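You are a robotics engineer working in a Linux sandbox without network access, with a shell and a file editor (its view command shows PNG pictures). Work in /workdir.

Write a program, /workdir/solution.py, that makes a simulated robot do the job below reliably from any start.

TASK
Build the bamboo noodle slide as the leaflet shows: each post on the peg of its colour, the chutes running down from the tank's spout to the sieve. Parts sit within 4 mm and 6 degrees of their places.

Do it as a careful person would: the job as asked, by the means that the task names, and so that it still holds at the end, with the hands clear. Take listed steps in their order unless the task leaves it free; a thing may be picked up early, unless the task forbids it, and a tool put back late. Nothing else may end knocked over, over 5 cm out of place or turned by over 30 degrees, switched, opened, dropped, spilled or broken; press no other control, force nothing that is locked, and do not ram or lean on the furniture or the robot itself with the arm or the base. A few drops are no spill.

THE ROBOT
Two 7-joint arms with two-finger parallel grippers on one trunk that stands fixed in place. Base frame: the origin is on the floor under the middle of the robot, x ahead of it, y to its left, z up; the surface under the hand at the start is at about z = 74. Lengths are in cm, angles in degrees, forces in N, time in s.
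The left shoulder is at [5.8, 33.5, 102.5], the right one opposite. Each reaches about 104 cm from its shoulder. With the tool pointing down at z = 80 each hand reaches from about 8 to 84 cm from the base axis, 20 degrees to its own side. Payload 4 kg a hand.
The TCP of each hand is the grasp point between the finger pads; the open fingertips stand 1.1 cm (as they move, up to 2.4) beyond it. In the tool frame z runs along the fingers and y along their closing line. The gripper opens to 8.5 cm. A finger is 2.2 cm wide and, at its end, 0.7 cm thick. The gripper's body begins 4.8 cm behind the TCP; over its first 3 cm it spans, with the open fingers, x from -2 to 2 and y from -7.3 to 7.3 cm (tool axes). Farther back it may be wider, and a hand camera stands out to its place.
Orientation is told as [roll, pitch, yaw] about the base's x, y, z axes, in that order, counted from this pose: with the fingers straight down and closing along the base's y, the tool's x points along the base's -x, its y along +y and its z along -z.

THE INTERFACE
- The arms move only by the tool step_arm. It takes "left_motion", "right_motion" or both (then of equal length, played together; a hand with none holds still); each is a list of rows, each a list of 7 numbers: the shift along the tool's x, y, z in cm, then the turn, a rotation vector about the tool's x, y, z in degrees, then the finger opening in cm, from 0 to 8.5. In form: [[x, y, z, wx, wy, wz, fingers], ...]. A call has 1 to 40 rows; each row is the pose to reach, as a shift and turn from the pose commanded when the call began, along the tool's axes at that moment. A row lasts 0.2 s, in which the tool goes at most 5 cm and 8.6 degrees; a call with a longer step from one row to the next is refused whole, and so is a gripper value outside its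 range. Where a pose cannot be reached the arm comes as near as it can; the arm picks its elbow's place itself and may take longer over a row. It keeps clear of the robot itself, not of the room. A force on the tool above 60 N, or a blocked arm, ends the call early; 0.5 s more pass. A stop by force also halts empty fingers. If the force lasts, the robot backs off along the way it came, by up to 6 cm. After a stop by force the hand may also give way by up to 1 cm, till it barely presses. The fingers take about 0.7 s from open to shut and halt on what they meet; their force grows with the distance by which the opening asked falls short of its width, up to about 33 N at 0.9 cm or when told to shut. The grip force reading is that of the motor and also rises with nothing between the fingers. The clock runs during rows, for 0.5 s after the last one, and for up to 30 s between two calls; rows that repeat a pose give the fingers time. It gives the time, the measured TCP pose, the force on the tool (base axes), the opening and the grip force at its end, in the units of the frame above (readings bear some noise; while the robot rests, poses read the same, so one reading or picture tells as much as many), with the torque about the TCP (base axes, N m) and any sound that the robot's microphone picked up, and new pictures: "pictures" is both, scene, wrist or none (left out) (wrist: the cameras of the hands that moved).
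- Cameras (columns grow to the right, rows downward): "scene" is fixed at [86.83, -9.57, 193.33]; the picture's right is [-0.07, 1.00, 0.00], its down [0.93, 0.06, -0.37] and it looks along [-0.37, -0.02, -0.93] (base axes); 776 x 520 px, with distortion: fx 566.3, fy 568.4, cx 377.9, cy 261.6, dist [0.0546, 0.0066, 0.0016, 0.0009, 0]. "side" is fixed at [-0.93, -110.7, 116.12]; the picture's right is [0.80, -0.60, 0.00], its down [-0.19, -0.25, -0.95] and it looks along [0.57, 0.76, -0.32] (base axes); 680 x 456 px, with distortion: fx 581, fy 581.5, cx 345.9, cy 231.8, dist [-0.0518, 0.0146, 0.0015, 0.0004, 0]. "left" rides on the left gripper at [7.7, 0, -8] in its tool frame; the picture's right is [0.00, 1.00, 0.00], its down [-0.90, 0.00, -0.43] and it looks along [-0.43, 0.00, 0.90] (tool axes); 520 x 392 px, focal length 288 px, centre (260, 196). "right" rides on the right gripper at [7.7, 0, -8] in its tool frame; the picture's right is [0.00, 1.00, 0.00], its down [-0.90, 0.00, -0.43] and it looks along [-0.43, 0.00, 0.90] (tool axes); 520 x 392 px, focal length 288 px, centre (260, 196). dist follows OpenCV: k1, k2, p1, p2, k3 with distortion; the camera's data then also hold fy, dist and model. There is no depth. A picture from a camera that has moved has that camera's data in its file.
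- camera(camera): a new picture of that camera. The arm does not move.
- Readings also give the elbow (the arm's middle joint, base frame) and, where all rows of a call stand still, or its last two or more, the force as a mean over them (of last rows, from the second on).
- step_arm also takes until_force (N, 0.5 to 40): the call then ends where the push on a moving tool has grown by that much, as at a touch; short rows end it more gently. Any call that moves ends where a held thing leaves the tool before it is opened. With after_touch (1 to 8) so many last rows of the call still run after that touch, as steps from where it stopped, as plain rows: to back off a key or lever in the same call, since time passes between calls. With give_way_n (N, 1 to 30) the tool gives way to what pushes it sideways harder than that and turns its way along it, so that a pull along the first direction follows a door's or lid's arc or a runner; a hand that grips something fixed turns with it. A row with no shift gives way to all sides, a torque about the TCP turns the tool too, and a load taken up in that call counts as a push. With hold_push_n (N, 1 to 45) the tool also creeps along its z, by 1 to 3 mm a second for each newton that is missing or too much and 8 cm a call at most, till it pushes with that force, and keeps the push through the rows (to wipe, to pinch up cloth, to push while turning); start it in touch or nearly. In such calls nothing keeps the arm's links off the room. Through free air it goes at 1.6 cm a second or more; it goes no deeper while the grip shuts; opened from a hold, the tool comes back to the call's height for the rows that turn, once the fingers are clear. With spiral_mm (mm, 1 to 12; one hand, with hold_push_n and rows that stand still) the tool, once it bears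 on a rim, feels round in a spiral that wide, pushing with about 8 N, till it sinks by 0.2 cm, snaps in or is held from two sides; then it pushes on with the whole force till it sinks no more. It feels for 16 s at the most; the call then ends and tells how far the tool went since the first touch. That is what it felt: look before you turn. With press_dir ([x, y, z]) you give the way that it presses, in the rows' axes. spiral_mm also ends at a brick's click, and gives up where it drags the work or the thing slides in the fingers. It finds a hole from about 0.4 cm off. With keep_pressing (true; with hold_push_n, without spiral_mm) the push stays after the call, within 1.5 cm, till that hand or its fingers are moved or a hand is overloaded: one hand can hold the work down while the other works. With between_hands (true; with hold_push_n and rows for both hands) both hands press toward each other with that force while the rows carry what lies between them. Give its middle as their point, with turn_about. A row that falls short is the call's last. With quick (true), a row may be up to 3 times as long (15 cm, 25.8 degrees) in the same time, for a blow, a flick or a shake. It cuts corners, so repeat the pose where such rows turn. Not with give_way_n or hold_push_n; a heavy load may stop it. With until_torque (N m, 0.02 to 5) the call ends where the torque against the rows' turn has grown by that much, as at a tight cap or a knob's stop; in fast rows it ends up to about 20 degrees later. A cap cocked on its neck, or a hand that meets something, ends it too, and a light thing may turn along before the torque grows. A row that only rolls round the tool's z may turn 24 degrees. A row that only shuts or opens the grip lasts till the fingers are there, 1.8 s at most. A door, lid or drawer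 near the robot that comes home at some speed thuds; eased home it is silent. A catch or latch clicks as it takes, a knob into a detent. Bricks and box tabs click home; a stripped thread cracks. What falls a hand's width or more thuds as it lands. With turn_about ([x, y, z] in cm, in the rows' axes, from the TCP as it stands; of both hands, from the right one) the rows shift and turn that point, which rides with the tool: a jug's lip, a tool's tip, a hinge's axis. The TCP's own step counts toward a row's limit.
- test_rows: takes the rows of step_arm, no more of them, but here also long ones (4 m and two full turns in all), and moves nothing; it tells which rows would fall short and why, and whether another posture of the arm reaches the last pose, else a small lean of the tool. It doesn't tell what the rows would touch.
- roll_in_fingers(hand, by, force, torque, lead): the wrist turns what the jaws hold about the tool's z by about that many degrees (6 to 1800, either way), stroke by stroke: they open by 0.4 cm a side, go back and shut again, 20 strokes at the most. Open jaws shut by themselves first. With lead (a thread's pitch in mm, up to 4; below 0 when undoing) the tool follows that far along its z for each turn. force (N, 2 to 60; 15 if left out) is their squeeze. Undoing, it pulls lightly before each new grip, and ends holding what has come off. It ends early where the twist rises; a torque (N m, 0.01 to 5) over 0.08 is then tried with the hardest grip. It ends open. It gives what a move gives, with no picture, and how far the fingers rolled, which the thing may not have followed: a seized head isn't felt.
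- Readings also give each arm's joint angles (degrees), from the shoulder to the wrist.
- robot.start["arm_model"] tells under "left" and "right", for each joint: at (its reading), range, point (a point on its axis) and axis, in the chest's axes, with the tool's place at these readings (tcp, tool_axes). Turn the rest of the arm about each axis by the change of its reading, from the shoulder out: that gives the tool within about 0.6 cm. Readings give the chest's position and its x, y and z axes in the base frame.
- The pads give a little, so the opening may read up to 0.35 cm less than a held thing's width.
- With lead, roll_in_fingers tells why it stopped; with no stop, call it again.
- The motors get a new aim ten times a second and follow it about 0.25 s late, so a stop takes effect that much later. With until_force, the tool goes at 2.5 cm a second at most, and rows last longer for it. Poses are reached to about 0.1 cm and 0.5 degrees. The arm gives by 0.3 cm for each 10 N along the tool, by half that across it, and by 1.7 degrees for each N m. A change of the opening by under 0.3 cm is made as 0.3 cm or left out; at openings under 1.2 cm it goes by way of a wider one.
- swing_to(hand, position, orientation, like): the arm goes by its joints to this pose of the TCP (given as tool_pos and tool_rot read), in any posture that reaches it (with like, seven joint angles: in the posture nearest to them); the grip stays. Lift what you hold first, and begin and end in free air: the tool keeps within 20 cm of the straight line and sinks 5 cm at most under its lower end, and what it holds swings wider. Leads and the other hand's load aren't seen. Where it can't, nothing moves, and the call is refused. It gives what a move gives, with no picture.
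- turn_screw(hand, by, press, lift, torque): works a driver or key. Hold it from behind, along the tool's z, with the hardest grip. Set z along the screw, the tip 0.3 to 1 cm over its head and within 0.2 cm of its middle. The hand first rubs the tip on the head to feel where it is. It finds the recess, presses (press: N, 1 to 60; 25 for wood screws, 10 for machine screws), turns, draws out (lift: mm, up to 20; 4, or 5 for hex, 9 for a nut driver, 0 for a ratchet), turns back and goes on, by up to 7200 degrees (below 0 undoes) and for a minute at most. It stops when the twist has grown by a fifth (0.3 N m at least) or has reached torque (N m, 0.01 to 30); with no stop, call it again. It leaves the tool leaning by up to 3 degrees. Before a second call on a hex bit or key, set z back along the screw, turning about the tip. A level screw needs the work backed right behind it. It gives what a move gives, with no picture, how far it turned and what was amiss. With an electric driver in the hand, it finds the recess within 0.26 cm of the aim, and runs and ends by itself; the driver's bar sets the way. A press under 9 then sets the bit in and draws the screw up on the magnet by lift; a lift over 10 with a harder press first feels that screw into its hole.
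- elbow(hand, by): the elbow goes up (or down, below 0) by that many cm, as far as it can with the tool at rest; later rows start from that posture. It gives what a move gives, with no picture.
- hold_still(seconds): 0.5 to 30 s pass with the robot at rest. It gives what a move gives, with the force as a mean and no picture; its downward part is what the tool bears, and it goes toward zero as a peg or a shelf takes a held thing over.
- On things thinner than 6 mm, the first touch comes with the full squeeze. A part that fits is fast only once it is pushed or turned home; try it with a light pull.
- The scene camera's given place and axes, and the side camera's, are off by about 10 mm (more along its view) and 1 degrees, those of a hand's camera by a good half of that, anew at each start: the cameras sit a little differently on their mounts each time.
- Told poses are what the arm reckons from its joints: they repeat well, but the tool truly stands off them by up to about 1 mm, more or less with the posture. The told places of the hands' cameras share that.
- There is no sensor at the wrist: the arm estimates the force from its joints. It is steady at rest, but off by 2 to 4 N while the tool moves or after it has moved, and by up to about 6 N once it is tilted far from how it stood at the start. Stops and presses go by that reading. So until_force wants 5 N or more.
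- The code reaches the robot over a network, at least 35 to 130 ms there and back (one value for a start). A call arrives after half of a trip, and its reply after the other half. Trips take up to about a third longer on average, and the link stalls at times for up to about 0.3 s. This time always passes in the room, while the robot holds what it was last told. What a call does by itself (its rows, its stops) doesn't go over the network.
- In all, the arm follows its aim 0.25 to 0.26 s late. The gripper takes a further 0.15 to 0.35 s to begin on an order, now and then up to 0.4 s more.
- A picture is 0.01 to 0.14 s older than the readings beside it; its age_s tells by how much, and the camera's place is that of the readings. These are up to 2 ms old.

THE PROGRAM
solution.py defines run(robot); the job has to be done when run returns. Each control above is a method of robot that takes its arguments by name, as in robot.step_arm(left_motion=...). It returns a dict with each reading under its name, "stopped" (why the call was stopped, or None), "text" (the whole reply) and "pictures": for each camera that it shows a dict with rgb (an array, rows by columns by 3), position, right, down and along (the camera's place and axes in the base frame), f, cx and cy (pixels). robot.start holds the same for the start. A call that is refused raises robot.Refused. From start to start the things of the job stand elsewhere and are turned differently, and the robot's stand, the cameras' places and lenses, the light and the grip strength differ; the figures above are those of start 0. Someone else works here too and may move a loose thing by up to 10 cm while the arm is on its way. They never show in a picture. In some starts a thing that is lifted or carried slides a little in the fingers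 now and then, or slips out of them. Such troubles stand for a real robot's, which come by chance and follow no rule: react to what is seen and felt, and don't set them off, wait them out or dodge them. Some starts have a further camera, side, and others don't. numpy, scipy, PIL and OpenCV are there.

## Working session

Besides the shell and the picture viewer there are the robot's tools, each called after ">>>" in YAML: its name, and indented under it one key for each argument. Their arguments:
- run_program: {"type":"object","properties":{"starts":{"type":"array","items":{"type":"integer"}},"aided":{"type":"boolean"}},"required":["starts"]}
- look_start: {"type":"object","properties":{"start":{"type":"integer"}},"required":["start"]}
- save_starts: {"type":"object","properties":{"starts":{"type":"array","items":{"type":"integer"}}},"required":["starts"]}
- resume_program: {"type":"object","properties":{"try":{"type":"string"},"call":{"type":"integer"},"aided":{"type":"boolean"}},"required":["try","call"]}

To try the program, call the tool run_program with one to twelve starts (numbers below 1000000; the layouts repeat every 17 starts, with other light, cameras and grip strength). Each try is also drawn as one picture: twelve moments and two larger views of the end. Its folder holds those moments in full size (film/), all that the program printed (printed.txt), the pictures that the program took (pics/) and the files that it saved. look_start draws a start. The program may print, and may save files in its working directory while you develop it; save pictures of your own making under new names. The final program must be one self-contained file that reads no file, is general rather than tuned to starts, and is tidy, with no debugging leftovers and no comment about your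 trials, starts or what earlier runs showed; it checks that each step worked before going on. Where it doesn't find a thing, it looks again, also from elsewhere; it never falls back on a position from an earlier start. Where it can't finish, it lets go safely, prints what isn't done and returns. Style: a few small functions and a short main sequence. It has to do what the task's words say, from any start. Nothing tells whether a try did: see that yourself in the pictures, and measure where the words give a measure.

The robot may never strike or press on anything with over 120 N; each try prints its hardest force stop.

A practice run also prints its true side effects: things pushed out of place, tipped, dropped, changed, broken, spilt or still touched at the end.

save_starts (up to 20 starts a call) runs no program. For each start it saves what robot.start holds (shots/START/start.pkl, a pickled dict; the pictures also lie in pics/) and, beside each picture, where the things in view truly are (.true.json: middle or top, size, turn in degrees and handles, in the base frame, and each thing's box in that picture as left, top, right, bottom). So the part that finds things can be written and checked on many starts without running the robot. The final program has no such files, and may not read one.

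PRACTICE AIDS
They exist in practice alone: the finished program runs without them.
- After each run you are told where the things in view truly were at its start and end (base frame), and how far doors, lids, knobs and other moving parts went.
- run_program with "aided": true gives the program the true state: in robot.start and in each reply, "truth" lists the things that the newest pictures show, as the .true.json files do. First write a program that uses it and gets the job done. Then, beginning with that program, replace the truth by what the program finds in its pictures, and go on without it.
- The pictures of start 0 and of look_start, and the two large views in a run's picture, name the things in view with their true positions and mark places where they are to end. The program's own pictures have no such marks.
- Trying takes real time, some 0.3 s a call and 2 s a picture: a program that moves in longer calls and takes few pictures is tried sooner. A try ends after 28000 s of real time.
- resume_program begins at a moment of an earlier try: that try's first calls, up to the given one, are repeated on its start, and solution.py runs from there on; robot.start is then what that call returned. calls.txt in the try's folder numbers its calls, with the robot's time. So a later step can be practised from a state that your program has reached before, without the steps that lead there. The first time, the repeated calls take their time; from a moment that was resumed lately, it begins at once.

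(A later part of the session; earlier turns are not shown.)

```bash
cd /workdir && ls && wc -l src/* && grep -n "STEP 17" runs/040_start74/log.txt; sed -n '/STEP 17/,$p' runs/040_start74/log.txt | cut -c1-220 | head -150
```

```text
calib0.py
dev
fitshape.py
fs1.py
fs2.py
fs3.py
lib0.py
mont.py
p1.pkl
p2.pkl
p3.pkl
pics
runs
shapes_dev.py
shots
solution.py
src
start0
util.py
v
   225 src/a_geometry.py
   210 src/b_parts.py
   314 src/c_sight.py
   138 src/d_arm.py
   168 src/e_bench.py
   224 src/f_plan.py
   279 src/g_look.py
   430 src/h_task.py
  1988 total
267:[283 696s] STEP 17
[283 696s] STEP 17
[283 696s] plan 17 left 2.3 spout [63.47 23.8  74.57] yaw 103.3 tilt 90.0 [ 64.64  24.07  76.64   0.15   0.04 193.29] [ 53.69 -17.79  95.81  -0.38 -30.    89.27] False
[284 702s] travel left [64.64 24.06 81.14] None [ 0.07 -0.02  0.1   0.1  -0.18  0.09] [ 10.1  51.2   3.1  71.2  -2.8  57.9 -19.9]
[285 702s] measure #86 0.67 [-0.08 -0.05 -0.   -0.   -0.   -0.24] spout [63.39 23.75 74.57] yaw 103.1 tilt 90.0 
[287 706s] grasp None 1.2 1.2 35.8 [ 0.02  0.05  0.02  0.1  -0.18  0.09]
[289 714s] travel left [ 46.75 -16.55  96.99] None [ 0.22  0.07  0.22 -0.1   0.46  0.1 ] [59.9 39.  -6.1 73.2 36.8 59.1  9.5]
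[290 714s] load #87 0.5 [-0.01 -0.01 -0.05  0.   -0.91 -0.02] 1.2 spout [ 47.57 -15.33  95.08] yaw 1.1 tilt 90.9 
[290 714s] site #88 0.48 [ 0.16  0.07  0.    0.   -0.    0.06] base [ 46.69 -23.18  75.71] yaw -90.2 tilt 0.0 
[290 714s] support #89 0.32 [ 0.11  0.01  0.    0.    0.   -0.4 ] tank [ 55.06 -11.75  94.6 ] yaw -91.1 tilt 0.0 
[291 718s] travel left [ 53.91 -20.48  95.73] None [ 0.   -0.    0.16 -0.08 -0.34  0.09] [55.1 49.1 -7.4 55.3 34.2 62.7 19.6]
[293 722s] slide #90 0.1 0.2 [ 2.1 -4.6  1.7] [-0.02 -0.07  0.31  0.07 -0.26 -0.18] spout [ 54.96 -16.6   94.33] yaw -1.1 tilt 90.1 
[293 722s] MISS (0, 0)
[295 727s] travel left [ 46.99 -16.48  96.93] None [-0.03  0.01 -0.12 -0.08 -0.14 -0.21] [58.7 38.5 -6.5 73.4 35.8 58.1 11. ]
[296 727s] load #91 0.53 [ 0.   -0.02 -0.02  0.01  0.06 -0.24] 1.15 spout [ 48.05 -15.24  95.36] yaw -0.8 tilt 89.9 
[296 727s] site #92 0.48 [-0.02  0.    0.   -0.   -0.    0.03] base [ 46.67 -23.18  75.71] yaw -90.2 tilt 0.0 
[296 727s] support #93 0.31 [ 0.05  0.02  0.   -0.    0.    0.24] tank [ 55.09 -11.72  94.6 ] yaw -90.8 tilt 0.0 
[297 732s] travel left [ 53.97 -20.46  95.71] None [ 0.01 -0.02  0.1   0.09 -0.14 -0.13] [55.3 49.1 -6.9 55.3 34.1 62.6 19.3]
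[299 734s] slide #94 0.1 0.65 [ 0.9 -2.   1.4] [ 0.05  0.09  0.15 -0.09  0.14  0.23] spout [ 55.06 -16.41  94.17] yaw -0.7 tilt 89.9 
[301 736s] slide #95 0.6 1.25 [ 1.3 -2.6  1.3] [-0.05  0.55  0.07 -0.09  0.04 -0.37] spout [ 54.98 -15.97  94.09] yaw -1.3 tilt 89.9 
[305 740s] placed #96 17 0.18 [-0.02 -0.13 -0.    0.   -0.   -0.33] [-0.02 -0.13 -0.  ] spout [ 55.   -16.64  94.02] yaw 60.8 tilt 90.0 
[306 746s] travel left [ 44.61 -12.72 113.86] None [ 0.01 -0.02  0.11 -0.22 -0.03 -0.04] [ 41.2  37.  -32.5  43.   28.1  94.9 138. ]
[309 756s] travel left [ 53.1   -5.6  113.86] None [ 0.05 -0.05  0.17  0.12 -0.08  0.42] [  39.8   37.4   14.9   38.1  -19.    97.  -131.8]
[310 756s] placed #97 17 0.23 [-0.35 -0.65  0.02  2.38 -0.02 -3.29] [-0.35 -0.65  0.02] spout [ 54.67 -17.16  94.04] yaw 88.0 tilt 92.4 
[310 756s] TROUBLE 17 the spout does not sit in its place
[311 762s] travel left [ 42.  62. 108.] None [ 0.15  0.01 -0.2  -0.1  -0.3  -0.3 ] [-53.9  22.5 -23.5  73.6   9.1  85.8  31.1]
[312 767s] travel right [ 57.   -30.37  98.84] None [ 0.07 -0.12  0.07 -0.08 -0.11 -0.22] [ -3.6  31.9   1.3  75.1 -13.1  76.7 -71.6]
[314 774s] travel right [52.34 -3.94 98.84] None [-0.04  0.08 -0.01 -0.02  0.1  -0.02] [ 23.1  43.1 -33.   60.9  31.4  89.8  47.4]
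[317 784s] travel right [ 44.39 -25.78  98.84] None [ 0.02 -0.05 -0.01  0.06 -0.08  0.  ] [  14.     7.8   10.3  110.9  -11.    51.9 -137.8]
[318 784s] search 0.16 spout [ 67.54 -33.41  76.44] yaw 99.1 tilt 88.8 
[319 794s] travel right [ 49.53 -11.59 107.41] None [-0.01  0.06 -0.07  0.1  -0.    0.2 ] [  1.   22.5 -25.9  76.9  -2.6  76.9  65.6]
[321 796s] travel right [ 59.4  -31.46 107.41] None [-0.03  0.04  0.09 -0.2   0.    0.1 ] [-17.2  33.8 -22.   58.8  -1.8  89.   88.6]
[323 799s] travel right [ 43.3  -46.83 107.41] None [-0.04  0.01  0.06 -0.3   0.1   0.12] [-44.5  17.8 -20.4  82.9  -6.5  86.1 115.3]
[325 801s] travel right [ 51.48 -60.6  107.41] None [-0.04 -0.07 -0.09  0.2   0.2  -0.45] [-44.3  39.  -17.   48.2  -1.  100.8 120.7]
[327 807s] travel right [ 38.07 -67.33 107.41] None [-0.05  0.02 -0.06 -0.   -0.29  0.27] [-21.4  15.9  25.4  85.3   3.2  70.9 -45.6]
[329 810s] travel right [ 60.51 -48.31 107.41] None [ 0.05 -0.17  0.07 -0.    0.1  -0.22] [  1.1  34.3  20.1  56.5   1.9  87.  -74.5]
[331 813s] travel right [ 43.68 -31.55 107.41] None [ 0.01  0.06 -0.05  0.1   0.1   0.28] [  26.2   10.6   16.4   91.2   10.7   81.1 -102.2]
[333 817s] travel right [ 42. -62. 108.] None [-0.12  0.04  0.03  0.   -0.2  -0.3 ] [-51.9  22.5 -20.4  73.6   7.8  85.4  32.6]
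[334 820s] travel left [ 59.88  26.24 107.41] None [ 0.09  0.12 -0.12  0.    0.49  0.18] [-22.2  39.  -49.   58.3  15.6  88.7  72.1]
[336 823s] travel left [ 40.65  15.58 107.41] None [ 0.02 -0.03 -0.03  0.   -0.29  0.07] [-30.8  14.9 -59.4  93.4   0.6  72.9  62.8]
[338 826s] travel left [ 57.03  -0.68 107.41] None [-0.11 -0.04  0.05  0.   -0.29  0.07] [ 11.2  44.5 -45.4  46.2  20.1  88.9  47. ]
[340 832s] travel left [ 41.38  -2.3  107.41] None [ 0.03  0.06  0.03  0.2   0.39 -0.21] [  49.5   34.5   -1.6   55.     9.7  100.7 -140.2]
[342 835s] travel left [ 62.41  14.76 107.41] None [-0.   -0.04 -0.05 -0.2  -0.   -0.1 ] [  25.    48.     2.9   29.2   11.1  108.  -110.1]
[344 838s] travel left [ 40.25  33.77 107.41] None [-0.07 -0.02 -0.08 -0.2  -0.1  -0.02] [  13.2    5.8    2.8   96.7   13.5   80.4 -103. ]
[345 838s] search 0.24 spout [ 54.26 -19.07  94.07] yaw -81.8 tilt 83.8 
[345 838s] plan 17 right 1.5 spout [ 54.26 -19.07  94.07] yaw -81.8 tilt 83.8 [ 54.15 -17.65  96.    -6.19  -0.89 274.11] [ 55.   -17.71  96.09   0.    -0.    89.19] False
[346 847s] travel left [ 42.  62. 108.] None [-0.06  0.02  0.11  0.1   0.1   0.2 ] [-50.3  22.  -17.5  74.1   6.4  84.9  33.6]
[347 851s] travel right [ 54.08 -17.17 100.47] None [-0.07 -0.01 -0.1  -0.15  0.14  0.07] [ -1.8  36.3 -43.8  73.4  29.9  83.   52.6]
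[348 851s] measure #98 0.45 [-0.48  1.16 -0.2  -0.4  -0.21 -4.39] spout [ 53.78 -17.91  93.87] yaw -84.8 tilt 83.4 
[348 851s] TROUBLE 17 things have moved
[348 851s] plan 17 right 1.0 spout [ 53.78 -17.91  93.87] yaw -84.8 tilt 83.4 [ 53.76 -18.86  96.07  -6.64  -0.61  89.71] [ 55.   -17.71  96.09   0.    -0.    89.19] False
[349 861s] travel right [ 53.71 -18.34 100.54] None [-0.    0.02  0.03 -0.04 -0.14 -0.21] [  19.5   29.1   -2.3   75.6    7.6   77.3 -113.3]
[350 861s] measure #99 0.32 [-0.11 -1.56  0.28 -1.41  0.04  0.94] spout [ 53.67 -19.47  94.15] yaw -85.1 tilt 82.0 
[350 861s] TROUBLE 17 things have moved
[350 861s] plan 17 left 3.1 spout [ 53.67 -19.47  94.15] yaw -85.1 tilt 82.0 [ 52.56 -20.4   96.2   -6.93 -30.77  92.83] [ 53.9  -17.69  95.93  -0.42 -30.    89.19] False
[351 868s] travel right [ 42. -62. 108.] None [ 0.2  -0.08 -0.06 -0.    0.    0.2 ] [-68.9  28.  -50.8  73.5  21.4  88.   20.6]
[352 874s] travel left [ 50.27 -19.88 100.03] None [-0.04  0.02 -0.06 -0.14 -0.2  -0.05] [ 41.8  45.1 -39.2  64.9  57.9  67.4   0.4]
[353 874s] measure #100 0.34 [-0.28  0.14  0.01  1.11 -0.09 -1.52] spout [ 53.4  -19.33  94.16] yaw -85.2 tilt 83.1 
[355 878s] grasp None 0.0 1.2 27.5 [ 0.28 -0.12 -0.02 -0.74  0.2   1.8 ]
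[357 881s] TROUBLE 17 the fingers missed the spout
[358 887s] travel left [ 42.  62. 108.] None [ 0.35  0.08 -0.26 -0.3   0.2  -0.3 ] [-51.   21.2 -18.2  74.6   6.7  84.9  33.1]
[359 891s] travel right [ 63.68 -27.95  98.84] None [-0.06  0.05  0.03  0.28  0.03  0.16] [-11.1  52.4 -37.1  43.4  18.7  97.9 -54.2]
[361 894s] travel right [ 51.07 -32.54  98.84] None [-0.01  0.03  0.   -0.08  0.11  0.12] [-28.7  24.7 -29.9  91.1  -0.3  65.2 -98.7]
[363 903s] travel right [46.69 -7.71 98.84] None [ 0.08 -0.05 -0.01  0.23 -0.2   0.06] [  4.1  44.5 -69.8  81.6  50.4  91.1  45.9]
[365 905s] search 0.16 spout [ 67.4  -32.75  75.99] yaw 94.4 tilt 84.4 
[366 909s] travel right [ 44.28 -11.81 107.41] None [ 0.03 -0.01 -0.01  0.2   0.19  0.05] [  6.1  14.5 -18.3  86.9  -8.   73.9  68.3]
[368 912s] travel right [ 59.24 -27.86 107.41] None [-0.01  0.02  0.1  -0.2  -0.   -0.  ] [ -9.2  32.1 -13.1  60.2  -6.9  87.9  88.3]
[370 915s] travel right [ 41.43 -50.17 107.41] None [ 0.06 -0.08  0.01 -0.3  -0.   -0.  ] [-41.   17.   -8.4  82.9  -9.2  87.8 123.7]
[372 917s] travel right [ 54.92 -61.19 107.41] None [ 0.04  0.02 -0.01  0.3   0.1   0.02] [-38.1  44.2  -6.7  37.2  -6.8 106.  121.6]
[374 923s] travel right [ 40.53 -72.28 107.41] None [-0.04  0.02 -0.04  0.   -0.    0.1 ] [-18.2  24.7  39.8  75.9  -7.8  73.6 -34.8]
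[376 926s] travel right [ 63.84 -50.39 107.41] None [ 0.05 -0.07  0.06  0.1  -0.1   0.02] [  3.5  42.6  37.3  44.9 -11.8  93.  -66.7]
[378 929s] travel right [ 44.46 -25.81 107.41] None [ 0.04  0.07 -0.13  0.1   0.    0.  ] [  48.4   15.3   37.2   87.5    4.3   83.1 -102.5]
[380 933s] travel right [ 42. -62. 108.] None [-0.08  0.05  0.19 -0.5  -0.2   0.  ] [-48.5  22.1 -14.6  73.7   5.2  85.3  34.6]
[381 937s] travel left [ 63.28  33.31 107.41] None [-0.04  0.01 -0.07  0.2  -0.29  0.07] [-22.   44.  -40.7  45.2  13.3  96.3  82.4]
[383 940s] travel left [ 41.18  17.24 107.41] None [ 0.04  0.01  0.1  -0.2  -0.    0.  ] [-28.4  12.8 -51.7  93.8  -2.5  73.   68.4]
[385 942s] travel left [ 51.13   1.86 107.41] None [-0.07  0.    0.    0.    0.1  -0.02] [  5.2  34.1 -44.5  64.9  13.4  79.8  46.4]
[387 948s] travel left [ 44.2   -5.47 107.41] None [-0.01  0.01 -0.02 -0.    0.1   0.02] [  51.4   42.3    4.    40.4    6.6  107.3 -136.8]
[389 951s] travel left [ 61.2   16.87 107.41] None [-0.   -0.    0.08  0.1  -0.   -0.  ] [  24.4   43.1    4.8   39.     9.6  102.6 -109. ]
[391 954s] travel left [ 43.14  33.68 107.41] None [ 0.06 -0.06 -0.11  0.1  -0.   -0.  ] [  15.7    9.2    7.1   92.5   12.4   80.6 -100.9]
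[392 954s] gone 0.14 lid [ 55.   -10.93  99.29] yaw -90.2 tilt 0.0
[392 954s] gone #101 lid [ 55.   -10.93  99.29] yaw -90.2 tilt 0.0 
[392 954s] search 0.38 lid [ 53.65 -10.38  99.81] yaw -89.7 tilt 0.9 
[392 954s] search 0.32 spout [ 53.42 -17.28  92.71] yaw 88.0 tilt 97.5 
[392 954s] plan 16 right 7.1 spout [ 53.42 -17.28  92.71] yaw 88.0 tilt 97.5 [ 53.39 -18.16  94.86  -7.46   0.22  88.14] [ 40.1    6.    77.62  -0.   -15.   180.  ] True
[393 968s] travel left [ 42.  62. 108.] None [ 0.04  0.03 -0.08 -0.2  -0.2  -0.1 ] [-50.5  21.9 -18.2  74.    7.   85.2  32.9]
[394 973s] travel right [ 53.41 -17.58  99.32] None [ 0.04 -0.03  0.18  0.24  0.17 -0.08] [ 46.6  34.   42.4  77.5 -14.9  77.7 -97.5]
[395 973s] measure #102 0.33 [ 0.   -1.69  0.09  3.17 -0.1  -3.09] spout [ 53.43 -18.96  92.8 ] yaw 85.4 tilt 100.7 
[395 973s] TROUBLE 17 things have moved
[395 973s] plan 16 right 4.9 spout [ 53.43 -18.96  92.8 ] yaw 85.4 tilt 100.7 [ 53.5  -18.19  95.18  10.67  -0.86 265.04] [ 50.35 -52.85  77.57   0.     0.   135.  ] True
[396 984s] travel right [ 53.43 -19.03  99.6 ] None [ 0.04 -0.01  0.   -0.01 -0.13 -0.09] [  9.4  25.5  -0.6  84.  -10.9  68.4  79. ]
[397 984s] measure #103 0.43 [ 0.27  1.6   0.46 -6.13  0.15  5.28] spout [ 53.7  -17.36  93.25] yaw 90.0 tilt 94.6 
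[397 984s] TROUBLE 16 things have moved
[397 984s] plan 16 right 4.2 spout [ 53.7  -17.36  93.25] yaw 90.0 tilt 94.6 [ 53.7  -18.14  95.45 -10.43  -0.09  90.33] [ 41.5    8.6   77.62  15.    -0.   270.  ] True
[398 996s] travel right [ 53.7  -17.32  99.87] None [ 0.03 -0.02 -0.03  0.17  0.27 -0.02] [ 48.1  35.   43.3  75.1 -12.9  79.7 -97.3]
[399 996s] measure #104 0.36 [-0.03 -1.39 -0.34  0.86  0.02 -0.92] spout [ 53.67 -18.76  92.91] yaw 89.3 tilt 95.4 
[399 996s] TROUBLE 16 things have moved
[399 996s] plan 16 right 4.4 spout [ 53.67 -18.76  92.91] yaw 89.3 tilt 95.4 [ 53.65 -20.15  94.86   5.44  -0.07  89.41] [ 41.5   11.2   77.44  -0.    -0.   270.  ] True
[400 1002s] travel right [ 53.65 -20.57  99.34] None [-0.09  0.01  0.    0.03 -0.31  0.18] [ 35.   29.7  38.8  82.6 -24.4  75.1 -84.1]
[401 1002s] measure #105 0.27 [-0.   -0.11 -0.    0.11  0.01 -0.33] spout [ 53.67 -18.87  92.91] yaw 89.1 tilt 95.5 
[403 1007s] grasp None 0.0 1.2 26.5 [ 0.05  0.14 -0.03 -0.06  0.09  0.12]
[405 1010s] TROUBLE 16 the fingers missed the spout
[406 1013s] travel right [ 43.39 -27.5   98.84] None [ 0.08 -0.06  0.09 -0.13  0.15  0.3 ] [  50.3    8.1   55.   114.1  -19.2   53.5 -125.9]
[408 1017s] travel right [ 63.95 -27.5   98.84] None [ 0.02 -0.04  0.04 -0.18 -0.37 -0.12] [  9.6  49.8  25.7  43.5 -26.2 100.4 -32.7]
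[410 1025s] travel right [ 41.06 -14.28  98.84] None [-0.   -0.07  0.09  0.34  0.09 -0.24] [ 23.6  11.7 -15.  106.7  16.6  56.5 113.6]
[411 1025s] search 0.54 spout [ 54.78 -18.56  90.66] yaw 92.6 tilt 93.6 
[411 1025s] plan 16 left 5.2 lid [ 53.65 -10.38  99.81] yaw -89.7 tilt 0.0 [ 53.19 -10.38 102.36   0.07 -15.     0.27] [ 43.17  13.67  78.63  10.61 -10.61  45.  ] True
[412 1039s] travel right [ 42. -62. 108.] None [ 0.18  0.18  0.21 -0.4   0.    0.2 ] [-19.8  22.   30.6  75.5 -11.4  85.7  49.3]
[413 1045s] travel left [ 52.02 -10.38 106.7 ] None [ 0.06  0.08 -0.03 -0.    0.2   0.17] [ 30.3  46.5 -53.7  47.9  50.2  92.1 113.7]
[415 1048s] measure #106 0.68 [ 0.12  0.23  0.02  0.   -0.    0.02] lid [ 53.77 -10.15  99.83] yaw -89.7 tilt 0.0 
[417 1052s] grasp None 1.76 1.78 36.3 [-0.09 -0.33 -0.1   0.1   0.2   0.09]
[420 1060s] travel left [43.03 13.84 81.22] None [ 0.04 -0.07 -0.11 -0.48  0.07 -0.09] [ 45.3  31.7  10.3 118.3  20.8  25.9  94.9]
[421 1060s] load #107 0.73 [ 0.05  0.11 -0.13 -0.04  0.54  0.01] 1.76 lid [43.32 14.13 78.81] yaw -59.9 tilt 0.5 
[422 1062s] travel left [43.15 13.79 79.61] None [ 0.02  0.    0.01  0.3  -0.22 -0.13] [ 45.4  34.   10.8 119.1  21.4  22.4  93.8]
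[423 1064s] down [ 0.02 -0.1   0.03 -0.2   0.05  0.03]
[426 1067s] plan 16 right 1.0 lid [43.57 13.99 76.09] yaw -60.0 tilt 0.0 [ 43.57  13.99  78.69   0.    -0.   300.04] [ 55.1  -10.91 101.89   0.    -0.   299.78] False
[427 1078s] travel left [ 42.  62. 108.] None [ 0.01 -0.02 -0.01 -0.2   0.1  -0.  ] [ -7.9  24.8  50.1  76.  -18.8  87.4  56. ]
[428 1085s] travel right [43.57 13.99 83.19] None [ 0.09 -0.06 -0.01  0.17  0.1  -0.06] [ 45.9  51.4 -11.5  67.5  10.3  62.1  62.1]
[429 1085s] measure #108 0.6 [-0.04 -0.34 -0.   -0.    0.   -0.04] lid [43.54 13.65 76.09] yaw -60.0 tilt 0.0 
[431 1090s] grasp None 1.76 1.78 36.1 [ 0.07  0.29 -0.02 -0.31 -0.06 -0.06]
[433 1096s] travel right [ 52.81 -14.76 104.91] None [ 0.07 -0.01 -0.02  0.26  0.15  0.18] [ 13.8  27.5 -12.6  70.5   5.8  82.5  93.9]
[434 1096s] load #109 0.32 [ 0.03  0.06  0.05  0.02 -0.53 -0.  ] 1.76 lid [ 52.84 -14.78 102.27] yaw -60.4 tilt 0.8 
[434 1096s] site #110 0.44 [-0.2  -0.33 -0.    0.   -0.    0.25] base [ 46.53 -23.54  75.71] yaw -90.0 tilt 0.0 
[434 1096s] support #111 0.58 [-0.06 -0.05  0.    0.    0.    0.87] tank [ 54.85 -12.1   94.6 ] yaw -89.7 tilt 0.0 
[435 1100s] travel right [ 54.77 -11.28 103.75] None [ 0.03 -0.03  0.03 -0.28 -0.07 -0.08] [ 16.4  32.5 -13.   64.5   5.9  83.6  92.1]
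[436 1103s] touch True -0.16 [0.6 0.3 2.1] [ 0.03  0.03 -0.16 -0.34 -0.06  0.08]
[439 1106s] placed #112 16 0.53 [-0.03  0.09 -0.    0.    0.    0.  ] [-0.03  0.09 -0.  ] lid [ 54.82 -11.19  99.29] yaw -90.0 tilt 0.0 
[439 1106s] TROUBLE 17 the spout cannot be reached
[440 1121s] travel right [ 41.37 -18.56  98.84] None [-0.01 -0.05 -0.01 -0.1  -0.3  -0.02] [  4.2   7.8 -24.8 111.7  11.5  51.  145. ]
[442 1128s] travel right [ 65.06 -27.19  98.84] None [ 0.02  0.1  -0.08  0.14  0.01  0.08] [  7.4  51.2  20.   39.2 -22.6 101.3 -35.7]
[444 1132s] travel right [ 48.08 -30.19  98.84] None [ 0.04  0.01  0.04  0.11  0.39 -0.21] [ 27.5  16.7  41.3 103.3 -25.9  62.2 -95.7]
[445 1132s] search 0.54 spout [ 54.84 -18.57  90.7 ] yaw 90.2 tilt 94.1 
[445 1132s] TROUBLE 17 the spout cannot be reached
[446 1145s] travel right [ 48.13 -30.19  98.84] None [-0.   -0.03  0.03 -0.2  -0.34  0.21] [ 27.1  17.2  41.3 102.6 -26.2  63.2 -96. ]
[448 1148s] travel right [ 65.12 -27.19  98.84] None [-0.01  0.04 -0.04 -0.14 -0.01  0.12] [  7.1  51.4  19.6  39.  -22.6 101.3 -35.9]
[450 1156s] travel right [48.13 -6.95 98.84] None [ 0.08 -0.02  0.08  0.12  0.18 -0.02] [34.5 29.4 -7.9 79.9 16.9 74.1 73.4]
[451 1156s] search 0.23 spout [ 68.13 -34.83  76.21] yaw -82.3 tilt 90.7 
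[452 1161s] travel right [ 45.07 -13.16 107.41] None [-0.07  0.03 -0.02  0.1   0.29 -0.13] [ 13.2  14.1  -5.9  86.5 -11.6  75.1  73.9]
[454 1163s] travel right [ 62.45 -28.48 107.41] None [ 0.05 -0.02  0.14 -0.2  -0.29 -0.17] [ -2.8  36.9   0.5  50.9 -14.1  93.3  92.7]
[456 1166s] travel right [ 36.05 -43.86 107.41] None [ 0.1  -0.07 -0.02  0.1  -0.    0.3 ] [-26.2   5.6   5.7  96.9 -12.1  84.7 123.5]
[458 1170s] travel right [ 58.41 -63.35 107.41] None [ 0.13 -0.18  0.18  0.1   0.29 -0.13] [-37.4  56.3 -15.2  13.3   0.7 117.6 118.6]
[460 1176s] travel right [ 41.63 -67.93 107.41] None [-0.24  0.15 -0.28  0.   -0.19 -0.15] [-21.2  20.4  24.8  78.6   1.5  73.4 -46.2]
[462 1179s] travel right [ 59.2  -49.66 107.41] None [-0.06  0.03 -0.01  0.1  -0.29  0.27] [  0.4  33.3  21.4  58.4   1.6  86.4 -72.9]
[464 1181s] travel right [ 40.08 -30.83 107.41] None [ 0.06  0.02  0.   -0.3   0.19 -0.25] [  28.4    5.8   15.    96.8   11.6   80.6 -105.5]
[466 1185s] travel right [ 42. -62. 108.] None [ 0.11  0.03 -0.08  0.3  -0.    0.  ] [-50.6  21.7 -18.   74.2   6.8  84.9  33.3]
[467 1189s] travel left [ 62.48  29.85 107.41] None [-0.02  0.01 -0.06  0.1   0.1   0.08] [  4.8  37.2  21.4  51.4 -26.3  95.9 100.7]
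[469 1192s] travel left [ 42.96  20.99 107.41] None [-0.   -0.02  0.04  0.1   0.19  0.05] [ 21.3   8.7  16.9  93.8 -16.6  77.2  89.1]
[471 1194s] travel left [ 56.53   1.51 107.41] None [-0.02  0.06  0.09 -0.2  -0.19 -0.05] [ 31.7  36.2  13.9  52.5 -20.7  87.6  69.2]
[473 1200s] travel left [ 44.26   2.28 107.41] None [ 0.   -0.01  0.    0.2  -0.1  -0.22] [  72.2   40.5   63.    60.2  -23.   101.7 -109.1]
[476 1205s] travel left [ 62.91  18.2  107.41] None [ 0.    0.01 -0.05 -0.4  -0.   -0.2 ] [  28.4   46.3   25.1   34.3   -4.2  104.8 -101.3]
[478 1208s] travel left [ 43.81  33.51 107.41] None [-0.04 -0.04  0.05  0.1   0.1   0.22] [ 32.9  10.7  28.3  92.1   8.5  79.6 -96.3]
[479 1208s] search 0.56 spout [ 54.84 -18.61  90.8 ] yaw 87.9 tilt 93.2 
```

```bash
cd /workdir && cat src/h_task.py
```

```text
# ---------------------------------------------------------------- handling

TOUCH, PRESS = 6, 12
SLIPS = [shift(z=down) @ turn(y=swivel) for down in (0, 1.2) for swivel in (0, -18, 18)]
HOPS = [(0, 0), (0, 0), *[(0.19, yaw) for yaw in (90, 270, 30, 210, 150, 330)]]


def reach(bench, plan):
    """Brings the open fingers to a thing after a last look at it; tells why they stopped early, if they did."""
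    hand, thing = plan.hand, plan.thing
    make_way(bench, hand)
    travel(bench, hand, plan.pick @ shift(z=-BACK), plan.grip.opening)
    view, others = hand.look(), bench.things(thing)
    guesses = [thing.T @ other @ inv(thing.T) for other in (SAME, *thing.shape.lookalikes)]
    change, match = track([thing], [view], others, (0.2, 0.2, 0.05, 1, 1, 1.5), (0.7, 0.7, 0.2, 4, 4, 6), guesses)
    seen = settled(as_coloured(thing.after(change), [view], others), others)
    snap("measure", view, [seen], others, round(match, 2), gap(thing.T, seen.T))  # DEV
    grasp, thing.T = seen.T @ inv(thing.T) @ plan.pick, seen.T
    shifted = norm(grasp[:3, 3] - plan.pick[:3, 3]) > 0.8 or norm(turn_of(inv(grasp) @ plan.pick)) > 7
    if match < (THERE if shifted else GONE):
        bench.lose(thing)
    recheck(bench, [view], bench.loose)
    if bench.lost or shifted:
        raise Trouble("things have moved")
    hand.grip = plan.grip
    return hand.play(np.array([grasp @ shift(z=z) for z in np.linspace(-BACK, 0, 10)]), until_force=8)


def pick(bench, plan):
    """Takes hold of a thing, draws it out of where it is and lifts it."""
    hand, thing, stop = plan.hand, plan.thing, reach(bench, plan)
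    if not stop:
        hand.set_fingers(max(plan.grip.width - 1.2, 0))
    note("grasp", stop, hand.read("gripper_width"), plan.grip.width, hand.read("grip_force"), gap(hand.pose, plan.pick))  # DEV
    if stop or not hand.holds:
        let_go(hand)
        bench.lose(thing)
        raise Trouble(f"the fingers missed the {thing.shape.name}")
    bench.remove(thing)
    hand.load = Thing(thing.shape, inv(hand.pose) @ thing.T)
    stuck = bench.on_base(thing) and hand.go(shift(*2 * bench.exit_of(thing)) @ hand.pose, 0.6)
    if stuck or hand.go(shift(z=LIFT) @ hand.pose, 1.5):
        raise Trouble(f"the {thing.shape.name} did not lift")


def roll_clear(bench, plan):
    """Rolls a lying post a little way with a fingertip; where it ends has to be seen."""
    hand, stop = plan.hand, reach(bench, plan)
    note("roll", stop, gap(hand.pose, plan.pick), hand.read("contact_force"))  # DEV
    hand.go(plan.place @ inv(plan.pick) @ hand.pose, 0.3, until_force=PRESS)
    note("rolled", hand.reading["stopped"], gap(hand.pose, plan.place), hand.read("contact_force"))  # DEV
    hand.go(shift(z=LIFT) @ hand.pose, 0.6)
    bench.lose(plan.thing)


def let_go(hand):
    """Opens the fingers a little and draws them back."""
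    hand.set_fingers(hand.grip.opening)
    hand.load = None
    hand.go(hand.pose @ shift(z=-BACK), 1.2)


def measure_load(bench, hand, view):
    """Corrects how the load lies in the fingers, in which it may have slid or swivelled."""
    guesses = [hand.pose @ slip @ inv(hand.pose) for slip in SLIPS]
    roll = 2 if hand.load.shape is CHUTE else 0.4
    change, match = track([hand.carried], [view], bench.things(), (0.1, 0.15, 0.08, roll, 1.2, 0.6),
                          (0.6, 0.15, 0.6, 2.5, 8, 2), guesses, hand.pose)
    thing = hand.carried.after(change)
    snap("load", view, [thing], bench.things(), round(match, 2), gap(SAME, inv(hand.pose) @ thing.T @ inv(hand.load.T)), hand.read("gripper_width"))  # DEV
    if match < GONE or not hand.holds:
        raise Trouble(f"the {thing.shape.name} is not in the fingers as it should be")
    hand.load.T = inv(hand.pose) @ thing.T


def measure_site(bench, step, view):
    """Corrects the base with all that is built on it, and then each part that is to carry the step's part."""
    site, load = [bench.base, *bench.built.values()], view.hand.carried
    axes = shift(*bench.goal(step)[:3, 3])
    change, match = track(site, [view], bench.things(*site) + [load], FLAT * 0.2, FLAT * 1.2, axes=axes)
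    snap("site", view, [Thing(t.shape, change @ t.T) for t in site], bench.things(*site) + [load], round(match, 2), gap(axes, change @ axes))  # DEV
    if match < (GONE + THERE) / 2:
        bench.lost.append(bench.base)
        raise Trouble("the base is not where it was")
    bench.move_base(change)
    for thing in [bench.built[k] for k in dict(step.anchors)]:
        others = bench.things(thing) + [load]
        fitted, match = refit(thing, [view], others, FLAT * (0.1, 0.1, 1, 1, 1, 2), thing.T)
        snap("support", view, [fitted], others, round(match, 2), gap(thing.T, fitted.T))  # DEV
        if match > THERE:
            thing.T = fitted.T
        elif match < GONE and shows([view], thing, others):
            bench.lose(thing)
            raise Trouble(f"the {thing.shape.name} is not where it was")


def placement(bench, hand, goal, per_degree=0.003):
    """A tool pose that has the load at a goal and the gripper clear of things; turning there has its cost."""
    poses = goal @ hand.load.shape.spins @ inv(hand.load.T)
    turning = np.array([norm((course_of(hand.side, T) - hand.course)[3:]) for T in poses])
    room = Room(bench.things() + bench.lost, margin=0.06)
    pose = room.cheapest(hand.side, poses, strain(hand.side, poses) + per_degree * turning, hand.grip)[1]
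    if pose is None:
        raise Trouble(f"the {hand.load.shape.name} cannot be placed in this grip")
    return pose


def peek(bench, hand, step, above):
    """A pose at or beside the one given that shows both the load's foot and the parts that are to carry it."""
    def open_to(T, points, blockers):
        eye, ahead = moved(T, CAMERA), moved(inv(T), points) - CAMERA
        inside = np.abs(np.degrees(np.arctan2(-ahead[:, 0], ahead[:, 2])) - CAMERA_SLANT) < 32
        return np.mean(inside & (cast(blockers, eye, unit(points - eye))[0] > norm(points - eye, axis=1)))

    def worth(T):
        load, gripper = Thing(hand.load.shape, T @ hand.load.T), Thing(gripper_of(hand.grip.width), T)
        shown = open_to(T, load.T[:3, 3] + square, bench.built.values()) / 2
        shown += sum(open_to(T, mark + square, [load, gripper]) / len(marks) for mark in marks)
        return shown - 0.02 * norm(T[:3, 3] - above[:3, 3])

    square = np.array([(x, y, 0.3) for x in (-1.2, 1.2) for y in (-1.2, 1.2)])
    marks = [moved(bench.built[k].T, point) for k, point in step.anchors]
    room, boxes = bench.room(), gripper_boxes(hand.grip.width, hand.grip.width)
    poses = [shift(*turn(z=yaw)[:3, 0] * far) @ above for far in (2.5, 4.5, 6.5, 8) for yaw in range(0, 360, 30)]
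    poses = [T for T in poses if slack(hand.side, T) > 6 and min(room.gaps(hand.side, T, boxes, hand.load)) > 1.3]
    return max([above, *poses], key=worth)


def lower_home(hand, place, depth):
    """Lowers the load till it bears, and presses if it catches; tells whether it is home and can be let go."""
    def short():
        return hand.pose[2, 3] - place[2, 3]

    stop = hand.go(shift(z=-0.5) @ place, 0.4, until_force=TOUCH)
    note("touch", bool(stop), round(short(), 2), hand.read("contact_force"), gap(place, hand.pose))  # DEV
    if 0.15 < short() < depth - 0.25:
        hand.play([hand.pose] * 4, hold_push_n=PRESS, press_dir=(-UP @ hand.pose[:3, :3]).tolist())
        note("press", round(short(), 2), hand.read("contact_force"), gap(place, hand.pose))  # DEV
    return -0.45 < short() < np.clip(depth - 0.3, 0.3, 0.7) and hand.holds


def on_both_posts(bench, hand, step):
    """Whether both legs of the held chute are home; if one has caught, the chute may settle between loose fingers."""
    legs, shut = [moved(inv(step.T) @ STEPS[k].T, point) for k, point in step.anchors], hand.opening
    for openings in ((), (hand.grip.width + 0.4, shut)):
        for opening in openings:
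            hand.set_fingers(opening)
        measure_load(bench, hand, hand.look())
        note("legs", (moved(hand.carried.T, legs) - moved(bench.goal(step), legs)).ravel())  # DEV
        if (moved(hand.carried.T, legs) - moved(bench.goal(step), legs))[:, 2].max() < 0.45:
            return True
    return False


def length_in_boss(view, spout, way):
    """How much of the spout's leading end the boss hides; copper is a much stronger colour than cane."""
    axis = spout.T[:3, 2] * np.sign(spout.T[:3, 2] @ way)
    spots = view.project(spout.centre + 0.55 * UP + np.arange(2.4, 0.3, -0.05)[:, None] * axis)[0]
    rgb = cv2.remap(view.rgb, spots[None].astype("f4"), None, cv2.INTER_LINEAR)[0]
    strength = 1 - rgb.min(1) / (rgb.max(1) + 1)
    return 0.2 + 0.05 * np.sum(strength > np.median(strength[-8:]) + 0.2)


def slide_home(hand, place, way, depth):
    """Slides the spout in; it starts a little high, as the boss rises when the tank gives way before it."""
    for beyond, rise, short in ((0.1, 0.1, 0.22), (0.6, 0, 0.27), (0.9, -0.1, 0.37)):
        hand.go(shift(*beyond * way + rise * UP) @ place, 0.3, until_force=TOUCH)
        view = hand.look()
        inside = length_in_boss(view, hand.carried, way)
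        snap("slide", view, [hand.carried], [], beyond, round(inside, 2), hand.read("contact_force"), gap(place, hand.pose))  # DEV
        if inside > depth - short:
            return not hand.go(shift(*0.1 * way) @ place, 0.3) and hand.holds
        if inside < 0.35:
            break
    return False


def insert(bench, hand, step, hop):
    """Measures the load and its place and tries once to bring it home, off the aim by a hop (length and heading)."""
    way = bench.way(step)
    hover = shift(*-way * (step.depth + 1.2))
    travel(bench, hand, peek(bench, hand, step, shift(z=1.2) @ hover @ placement(bench, hand, bench.goal(step))))
    view = hand.look()
    measure_load(bench, hand, view)
    measure_site(bench, step, view)
    aside = hop[0] * turn(*way * hop[1])[:3, :3] @ hand.pose[:3, 1]
    place = shift(*aside) @ placement(bench, hand, bench.goal(step), per_degree=1)
    travel(bench, hand, hover @ place)
    home = slide_home(hand, place, way, step.depth) if step.shape is SPOUT else lower_home(hand, place, step.depth)
    if home and (step.shape is not CHUTE or on_both_posts(bench, hand, step)):
        return True
    note("MISS", hop)  # DEV
    hand.go(hover @ place, 0.6)
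    return False


def mount(bench, hand, index):
    """Puts the load in its place, lets go and checks that it sits there."""
    step, taken = STEPS[index], hand.load.T
    for hop in HOPS:
        if insert(bench, hand, step, hop):
            break
        slid = hand.load.T @ inv(taken)
        if hop is HOPS[-1] or norm(slid[:3, 3]) > 1 or norm(turn_of(slid)) > 12:
            raise Trouble(f"the {step.shape.name} does not go home in this grip")
    bench.built[index] = Thing(step.shape, bench.goal(step))
    let_go(hand)
    confirm(bench, index, [hand.look()], aside=0.3)


def lower_and_let_go(bench, hand, place):
    """Lowers the load toward a pose of the tool till it, or a fingertip, touches, and notes how it comes to lie."""
    hand.go(shift(z=-0.8) @ place, 0.4, until_force=TOUCH)
    note("down", gap(place, hand.pose))  # DEV
    thing = hand.carried
    let_go(hand)
    bench.add(refit(thing, [hand.look()], bench.things(), (0.4, 0.4, 0.3, 4, 4, 3))[0])


def set_down(bench, hand, spot):
    """Carries the load to a free spot and leaves it there."""
    travel(bench, hand, shift(z=1.5) @ placement(bench, hand, shift(z=1) @ spot))
    with suppress(Trouble):
        measure_load(bench, hand, hand.look())
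    if not hand.holds:
        raise Trouble(f"the {hand.load.shape.name} has slipped out")
    above = placement(bench, hand, shift(z=1) @ spot, per_degree=1)
    travel(bench, hand, above)
    lower_and_let_go(bench, hand, shift(z=-1) @ above)


def put_away(bench, hand):
    """Sets the load down on the first free spot that its grip allows: upright, lying, or else as it hangs."""
    shape, room = hand.load.shape, bench.room()
    for rest in (*shape.rests, shape.grounded(hand.carried.T)):
        for spot in free_spots(shape, rest, room, bench.area, hand.carried.centre)[:300]:
            poses = shift(z=1) @ spot @ shape.spins @ inv(hand.load.T)
            if room.cheapest(hand.side, poses, strain(hand.side, poses), hand.grip, 12)[1] is not None:
                return set_down(bench, hand, spot)
    raise Trouble(f"there is no room to set the {shape.name} down")


# ---------------------------------------------------------------- the job

ATTEMPTS = 12


def plan_detour(bench, thing, rest, goal, room):
    """A move to a free spot from which the thing can go on to its goal, if it has one, or be raised further."""
    raised = [inv(rest) @ other for other in thing.shape.rests if other[2, 2] > rest[2, 2] + 0.1]
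    best, best_spot = NO_PLAN, None
    spots = free_spots(thing.shape, rest, bench.room() if goal is None else room, bench.area, thing.centre)
    for count, spot in enumerate(spots[:600:5]):
        if count >= 40 and best.hand:
            break
        plan = plan_move(bench.hands, thing, spot, room, bench.whims, False, best.cost)
        cost = plan.cost + norm(spot[:3, 3] - thing.centre) / 12
        if cost < best.cost and goal is not None:
            onward = [(goal, True)] + [(spot @ change, False) for change in raised]
            cost += min(plan_move(bench.hands, Thing(thing.shape, spot), T, room, bench.whims, firm,
                                  best.cost - cost).cost for T, firm in onward)
        if cost < best.cost:
            best, best_spot = plan._replace(cost=cost - 1), spot
    return best, best_spot


def plan_best(bench, things, goal):
    """The best move of one of the things: straight to the goal, if any, or to a spot if that is much easier."""
    rooms, best = {thing: bench.room(thing) for thing in things}, (np.inf, NO_PLAN, None)
    rooms = {thing: room for thing, room in rooms.items() if not room.covers(thing, bench.exit_of(thing))}
    for rest, extra in zip([None, *things[0].shape.rests], (0, 9, 30, 55, 80, 105)):
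        for thing, room in rooms.items() if extra < best[0] else ():
            if rest is not None:
                plan, spot = plan_detour(bench, thing, rest, goal, room)
                best = min(best, (plan.cost + extra, plan, spot), key=itemgetter(0))
            elif goal is not None:
                plan = plan_move(bench.hands, thing, goal, room, bench.whims)
                best = min(best, (plan.cost + 4 * max(bench.setbacks - 2, 0), plan, None), key=itemgetter(0))
    return best[1:]


def takeable(bench, thing, room):
    """Whether a hand could lift a thing out of a room; a part in its place takes a firm grip."""
    firm = any(sits_at(thing, bench.base.T @ step.T) for step in STEPS if step.shape is thing.shape)
    return (not room.covers(thing, bench.exit_of(thing))
            and plan_move(bench.hands, thing, thing.T, room, np.zeros, firm).hand is not None)


def plan_roll(bench, post):
    """A move that rolls a lying post away from what it lies against; a fingertip comes down just behind its top."""
    room, bare, plans = bench.room(post), Room([bench.base, *bench.fixtures]), [NO_PLAN]
    lying = post.shape in POSTS.values() and abs(post.T[2, 2]) < 0.3
    for ahead in np.outer((1, -1), unit(np.cross(UP, post.T[:3, 2]))) if lying else ():
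        if takeable(bench, post.after(shift(*1.5 * ahead)), bare):
            behind = frame(np.c_[np.cross(ahead, UP), ahead, UP], post.centre) @ shift(0, -0.7, 0.75)
            poses = np.array([behind @ shift(x) @ turn(x=-10) @ turn(y=tilt) @ shift(y=RAKE.width / 2) @ turn(z=flip)
                              @ RAKE.T for x in (0, -1.5, 1.5) for tilt in (0, -25, 25) for flip in (0, 180)])
            for hand in bench.hands:
                costs = strain(hand.side, poses) + np.arange(len(poses)) / 4 + bench.whims(len(poses))
                costs += [room.crowding(hand.side, shift(*3 * ahead) @ T, RAKE) for T in poses]
                cost, T = room.cheapest(hand.side, poses, costs, RAKE)
                plans += [] if T is None else [Plan(cost, hand, post, RAKE, T, shift(*3 * ahead) @ T)]
    return min(plans, key=itemgetter(0)), None


def first_to_go(bench, thing, stuck=()):
    """The thing itself if it can be taken, else the first that has to make way for it; None if that is no help."""
    others = [other for other in (*bench.built.values(), *bench.loose) if other not in (thing, *stuck)]
    if takeable(bench, thing, bench.room(thing)):
        return thing
    if not takeable(bench, thing, bench.room(thing, *others)):
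        return None
    for other in sorted(others, key=lambda other: (not bench.carries(other), -norm(other.centre - thing.centre))):
        rest = [each for each in others if each is not other]
        others = rest if takeable(bench, thing, bench.room(thing, *rest)) else others
    return first_to_go(bench, max(others, key=lambda other: other.centre[2]), (*stuck, thing))


def walled_in(bench, part):
    """The loose things that no hand could take any more once a part is built."""
    room, around = Room(bench.things(*bench.loose) + [part]), cKDTree(np.vstack([part.skin, bench.base.skin]))
    return [thing for thing in bench.loose
            if around.query(thing.skin)[0].min() < 10 and not takeable(bench, thing, room)]


def next_move(bench, step):
    """What to move next for a step, a part or what is in its way, and the spot for it if not its place."""
    part, strays = Thing(step.shape, bench.goal(step)), list(filter(bench.on_base, bench.loose))
    things = [thing for thing in bench.loose if thing.shape is step.shape]
    if not things:
        raise Trouble(f"no {step.shape.name} is to be seen")
    plan, spot = plan_best(bench, [thing for thing in things if thing in strays] or things, part.T)
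    for thing in dict.fromkeys([*strays, *(walled_in(bench, part) if plan.hand else things), part]):
        first = thing if thing is plan.thing else first_to_go(bench, thing)
        if not first or first not in (part, plan.thing):
            aside = plan_best(bench, [first], None) if first else plan_roll(bench, thing)
            if aside[0].hand:
                return aside
    if not plan.hand:
        plan, spot = plan_best(bench, things, part.T)
    if plan.hand:
        return plan, spot
    for thing in things:
        bench.lose(thing)
    raise Trouble(f"the {step.shape.name} cannot be reached")


def empty_hands(bench):
    """Sets down what is still held after some trouble; a load that is gone counts as lost below the hand."""
    for hand in bench.hands:
        if hand.load and hand.holds:
            put_away(bench, hand)
        elif hand.load:
            bench.lose(Thing(hand.load.shape, shift(*hand.carried.centre[:2], TABLE_TOP) @ hand.load.shape.rests[0]))
            hand.load = None


def advance(bench):
    """Makes one move toward the first step of the leaflet that isn't done."""
    if not bench.surveyed:
        survey(bench, scatter=bench.setbacks)
    empty_hands(bench)
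    look_for_missing(bench)
    checkpoint(bench, bench.to_do()[0] if bench.to_do() else 18)  # DEV
    for index in bench.to_do()[:1]:
        plan, spot = next_move(bench, STEPS[index])
        note("plan", index, plan.hand.side, round(plan.cost, 1), desc(plan.thing), course_of(plan.hand.side, plan.pick), course_of(plan.hand.side, plan.place), spot is not None)  # DEV
        if plan.grip is RAKE:
            return roll_clear(bench, plan)
        pick(bench, plan)
        if spot is None:
            mount(bench, plan.hand, index)
        else:
            set_down(bench, plan.hand, spot)


def inspect(bench):
    """Looks at the finished slide from all round; a part that sits right vouches for those that carry it."""
    views, site = overview(bench), [bench.base, *bench.built.values()]
    bench.move_base(fit(site, views, bench.things(*site), FLAT * 0.3)[0])
    for index, thing in list(bench.built.items()):
        if not bench.carries(thing):
            confirm(bench, index, views)


def build(bench, refused):
    """Works through the leaflet, and tries each step again when something goes wrong."""
    attempts = Counter()
    while bench.to_do():
        index = bench.to_do()[0]
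        if attempts[index] == ATTEMPTS:
            raise Trouble(f"the {STEPS[index].shape.name} could not be put in its place")
        try:
            advance(bench)
            bench.setbacks = 0
            if not bench.to_do():
                inspect(bench)
        except (Trouble, refused) as trouble:
            note("TROUBLE", index, trouble)  # DEV
            print(f"Trying again: {trouble}.")
            bench.setbacks += 1
        attempts[index] += 1


def unload(bench, hand):
    """Sets down what a hand holds right below it."""
    if hand.load:
        lower_and_let_go(bench, hand, shift(z=-bench.room().height(hand.carried.skin)) @ hand.pose)


def withdraw(bench, refused):
    """Sets down whatever is held and takes both hands away."""
    for action in (empty_hands, *(partial(last, hand=hand) for last in (unload, park) for hand in bench.hands)):
        try:
            action(bench)
        except (Trouble, refused) as trouble:
            print(f"While withdrawing: {trouble}.")


def run(robot):
    bench = Bench(robot)
    try:
        build(bench, robot.Refused)
    except (Trouble, robot.Refused) as trouble:
        print(f"Stopped: {trouble}.")
    withdraw(bench, robot.Refused)
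    left = ", ".join(STEPS[index].shape.name for index in bench.to_do())
    print(f"Not in place: {left}." if left else "The slide is built.")
```

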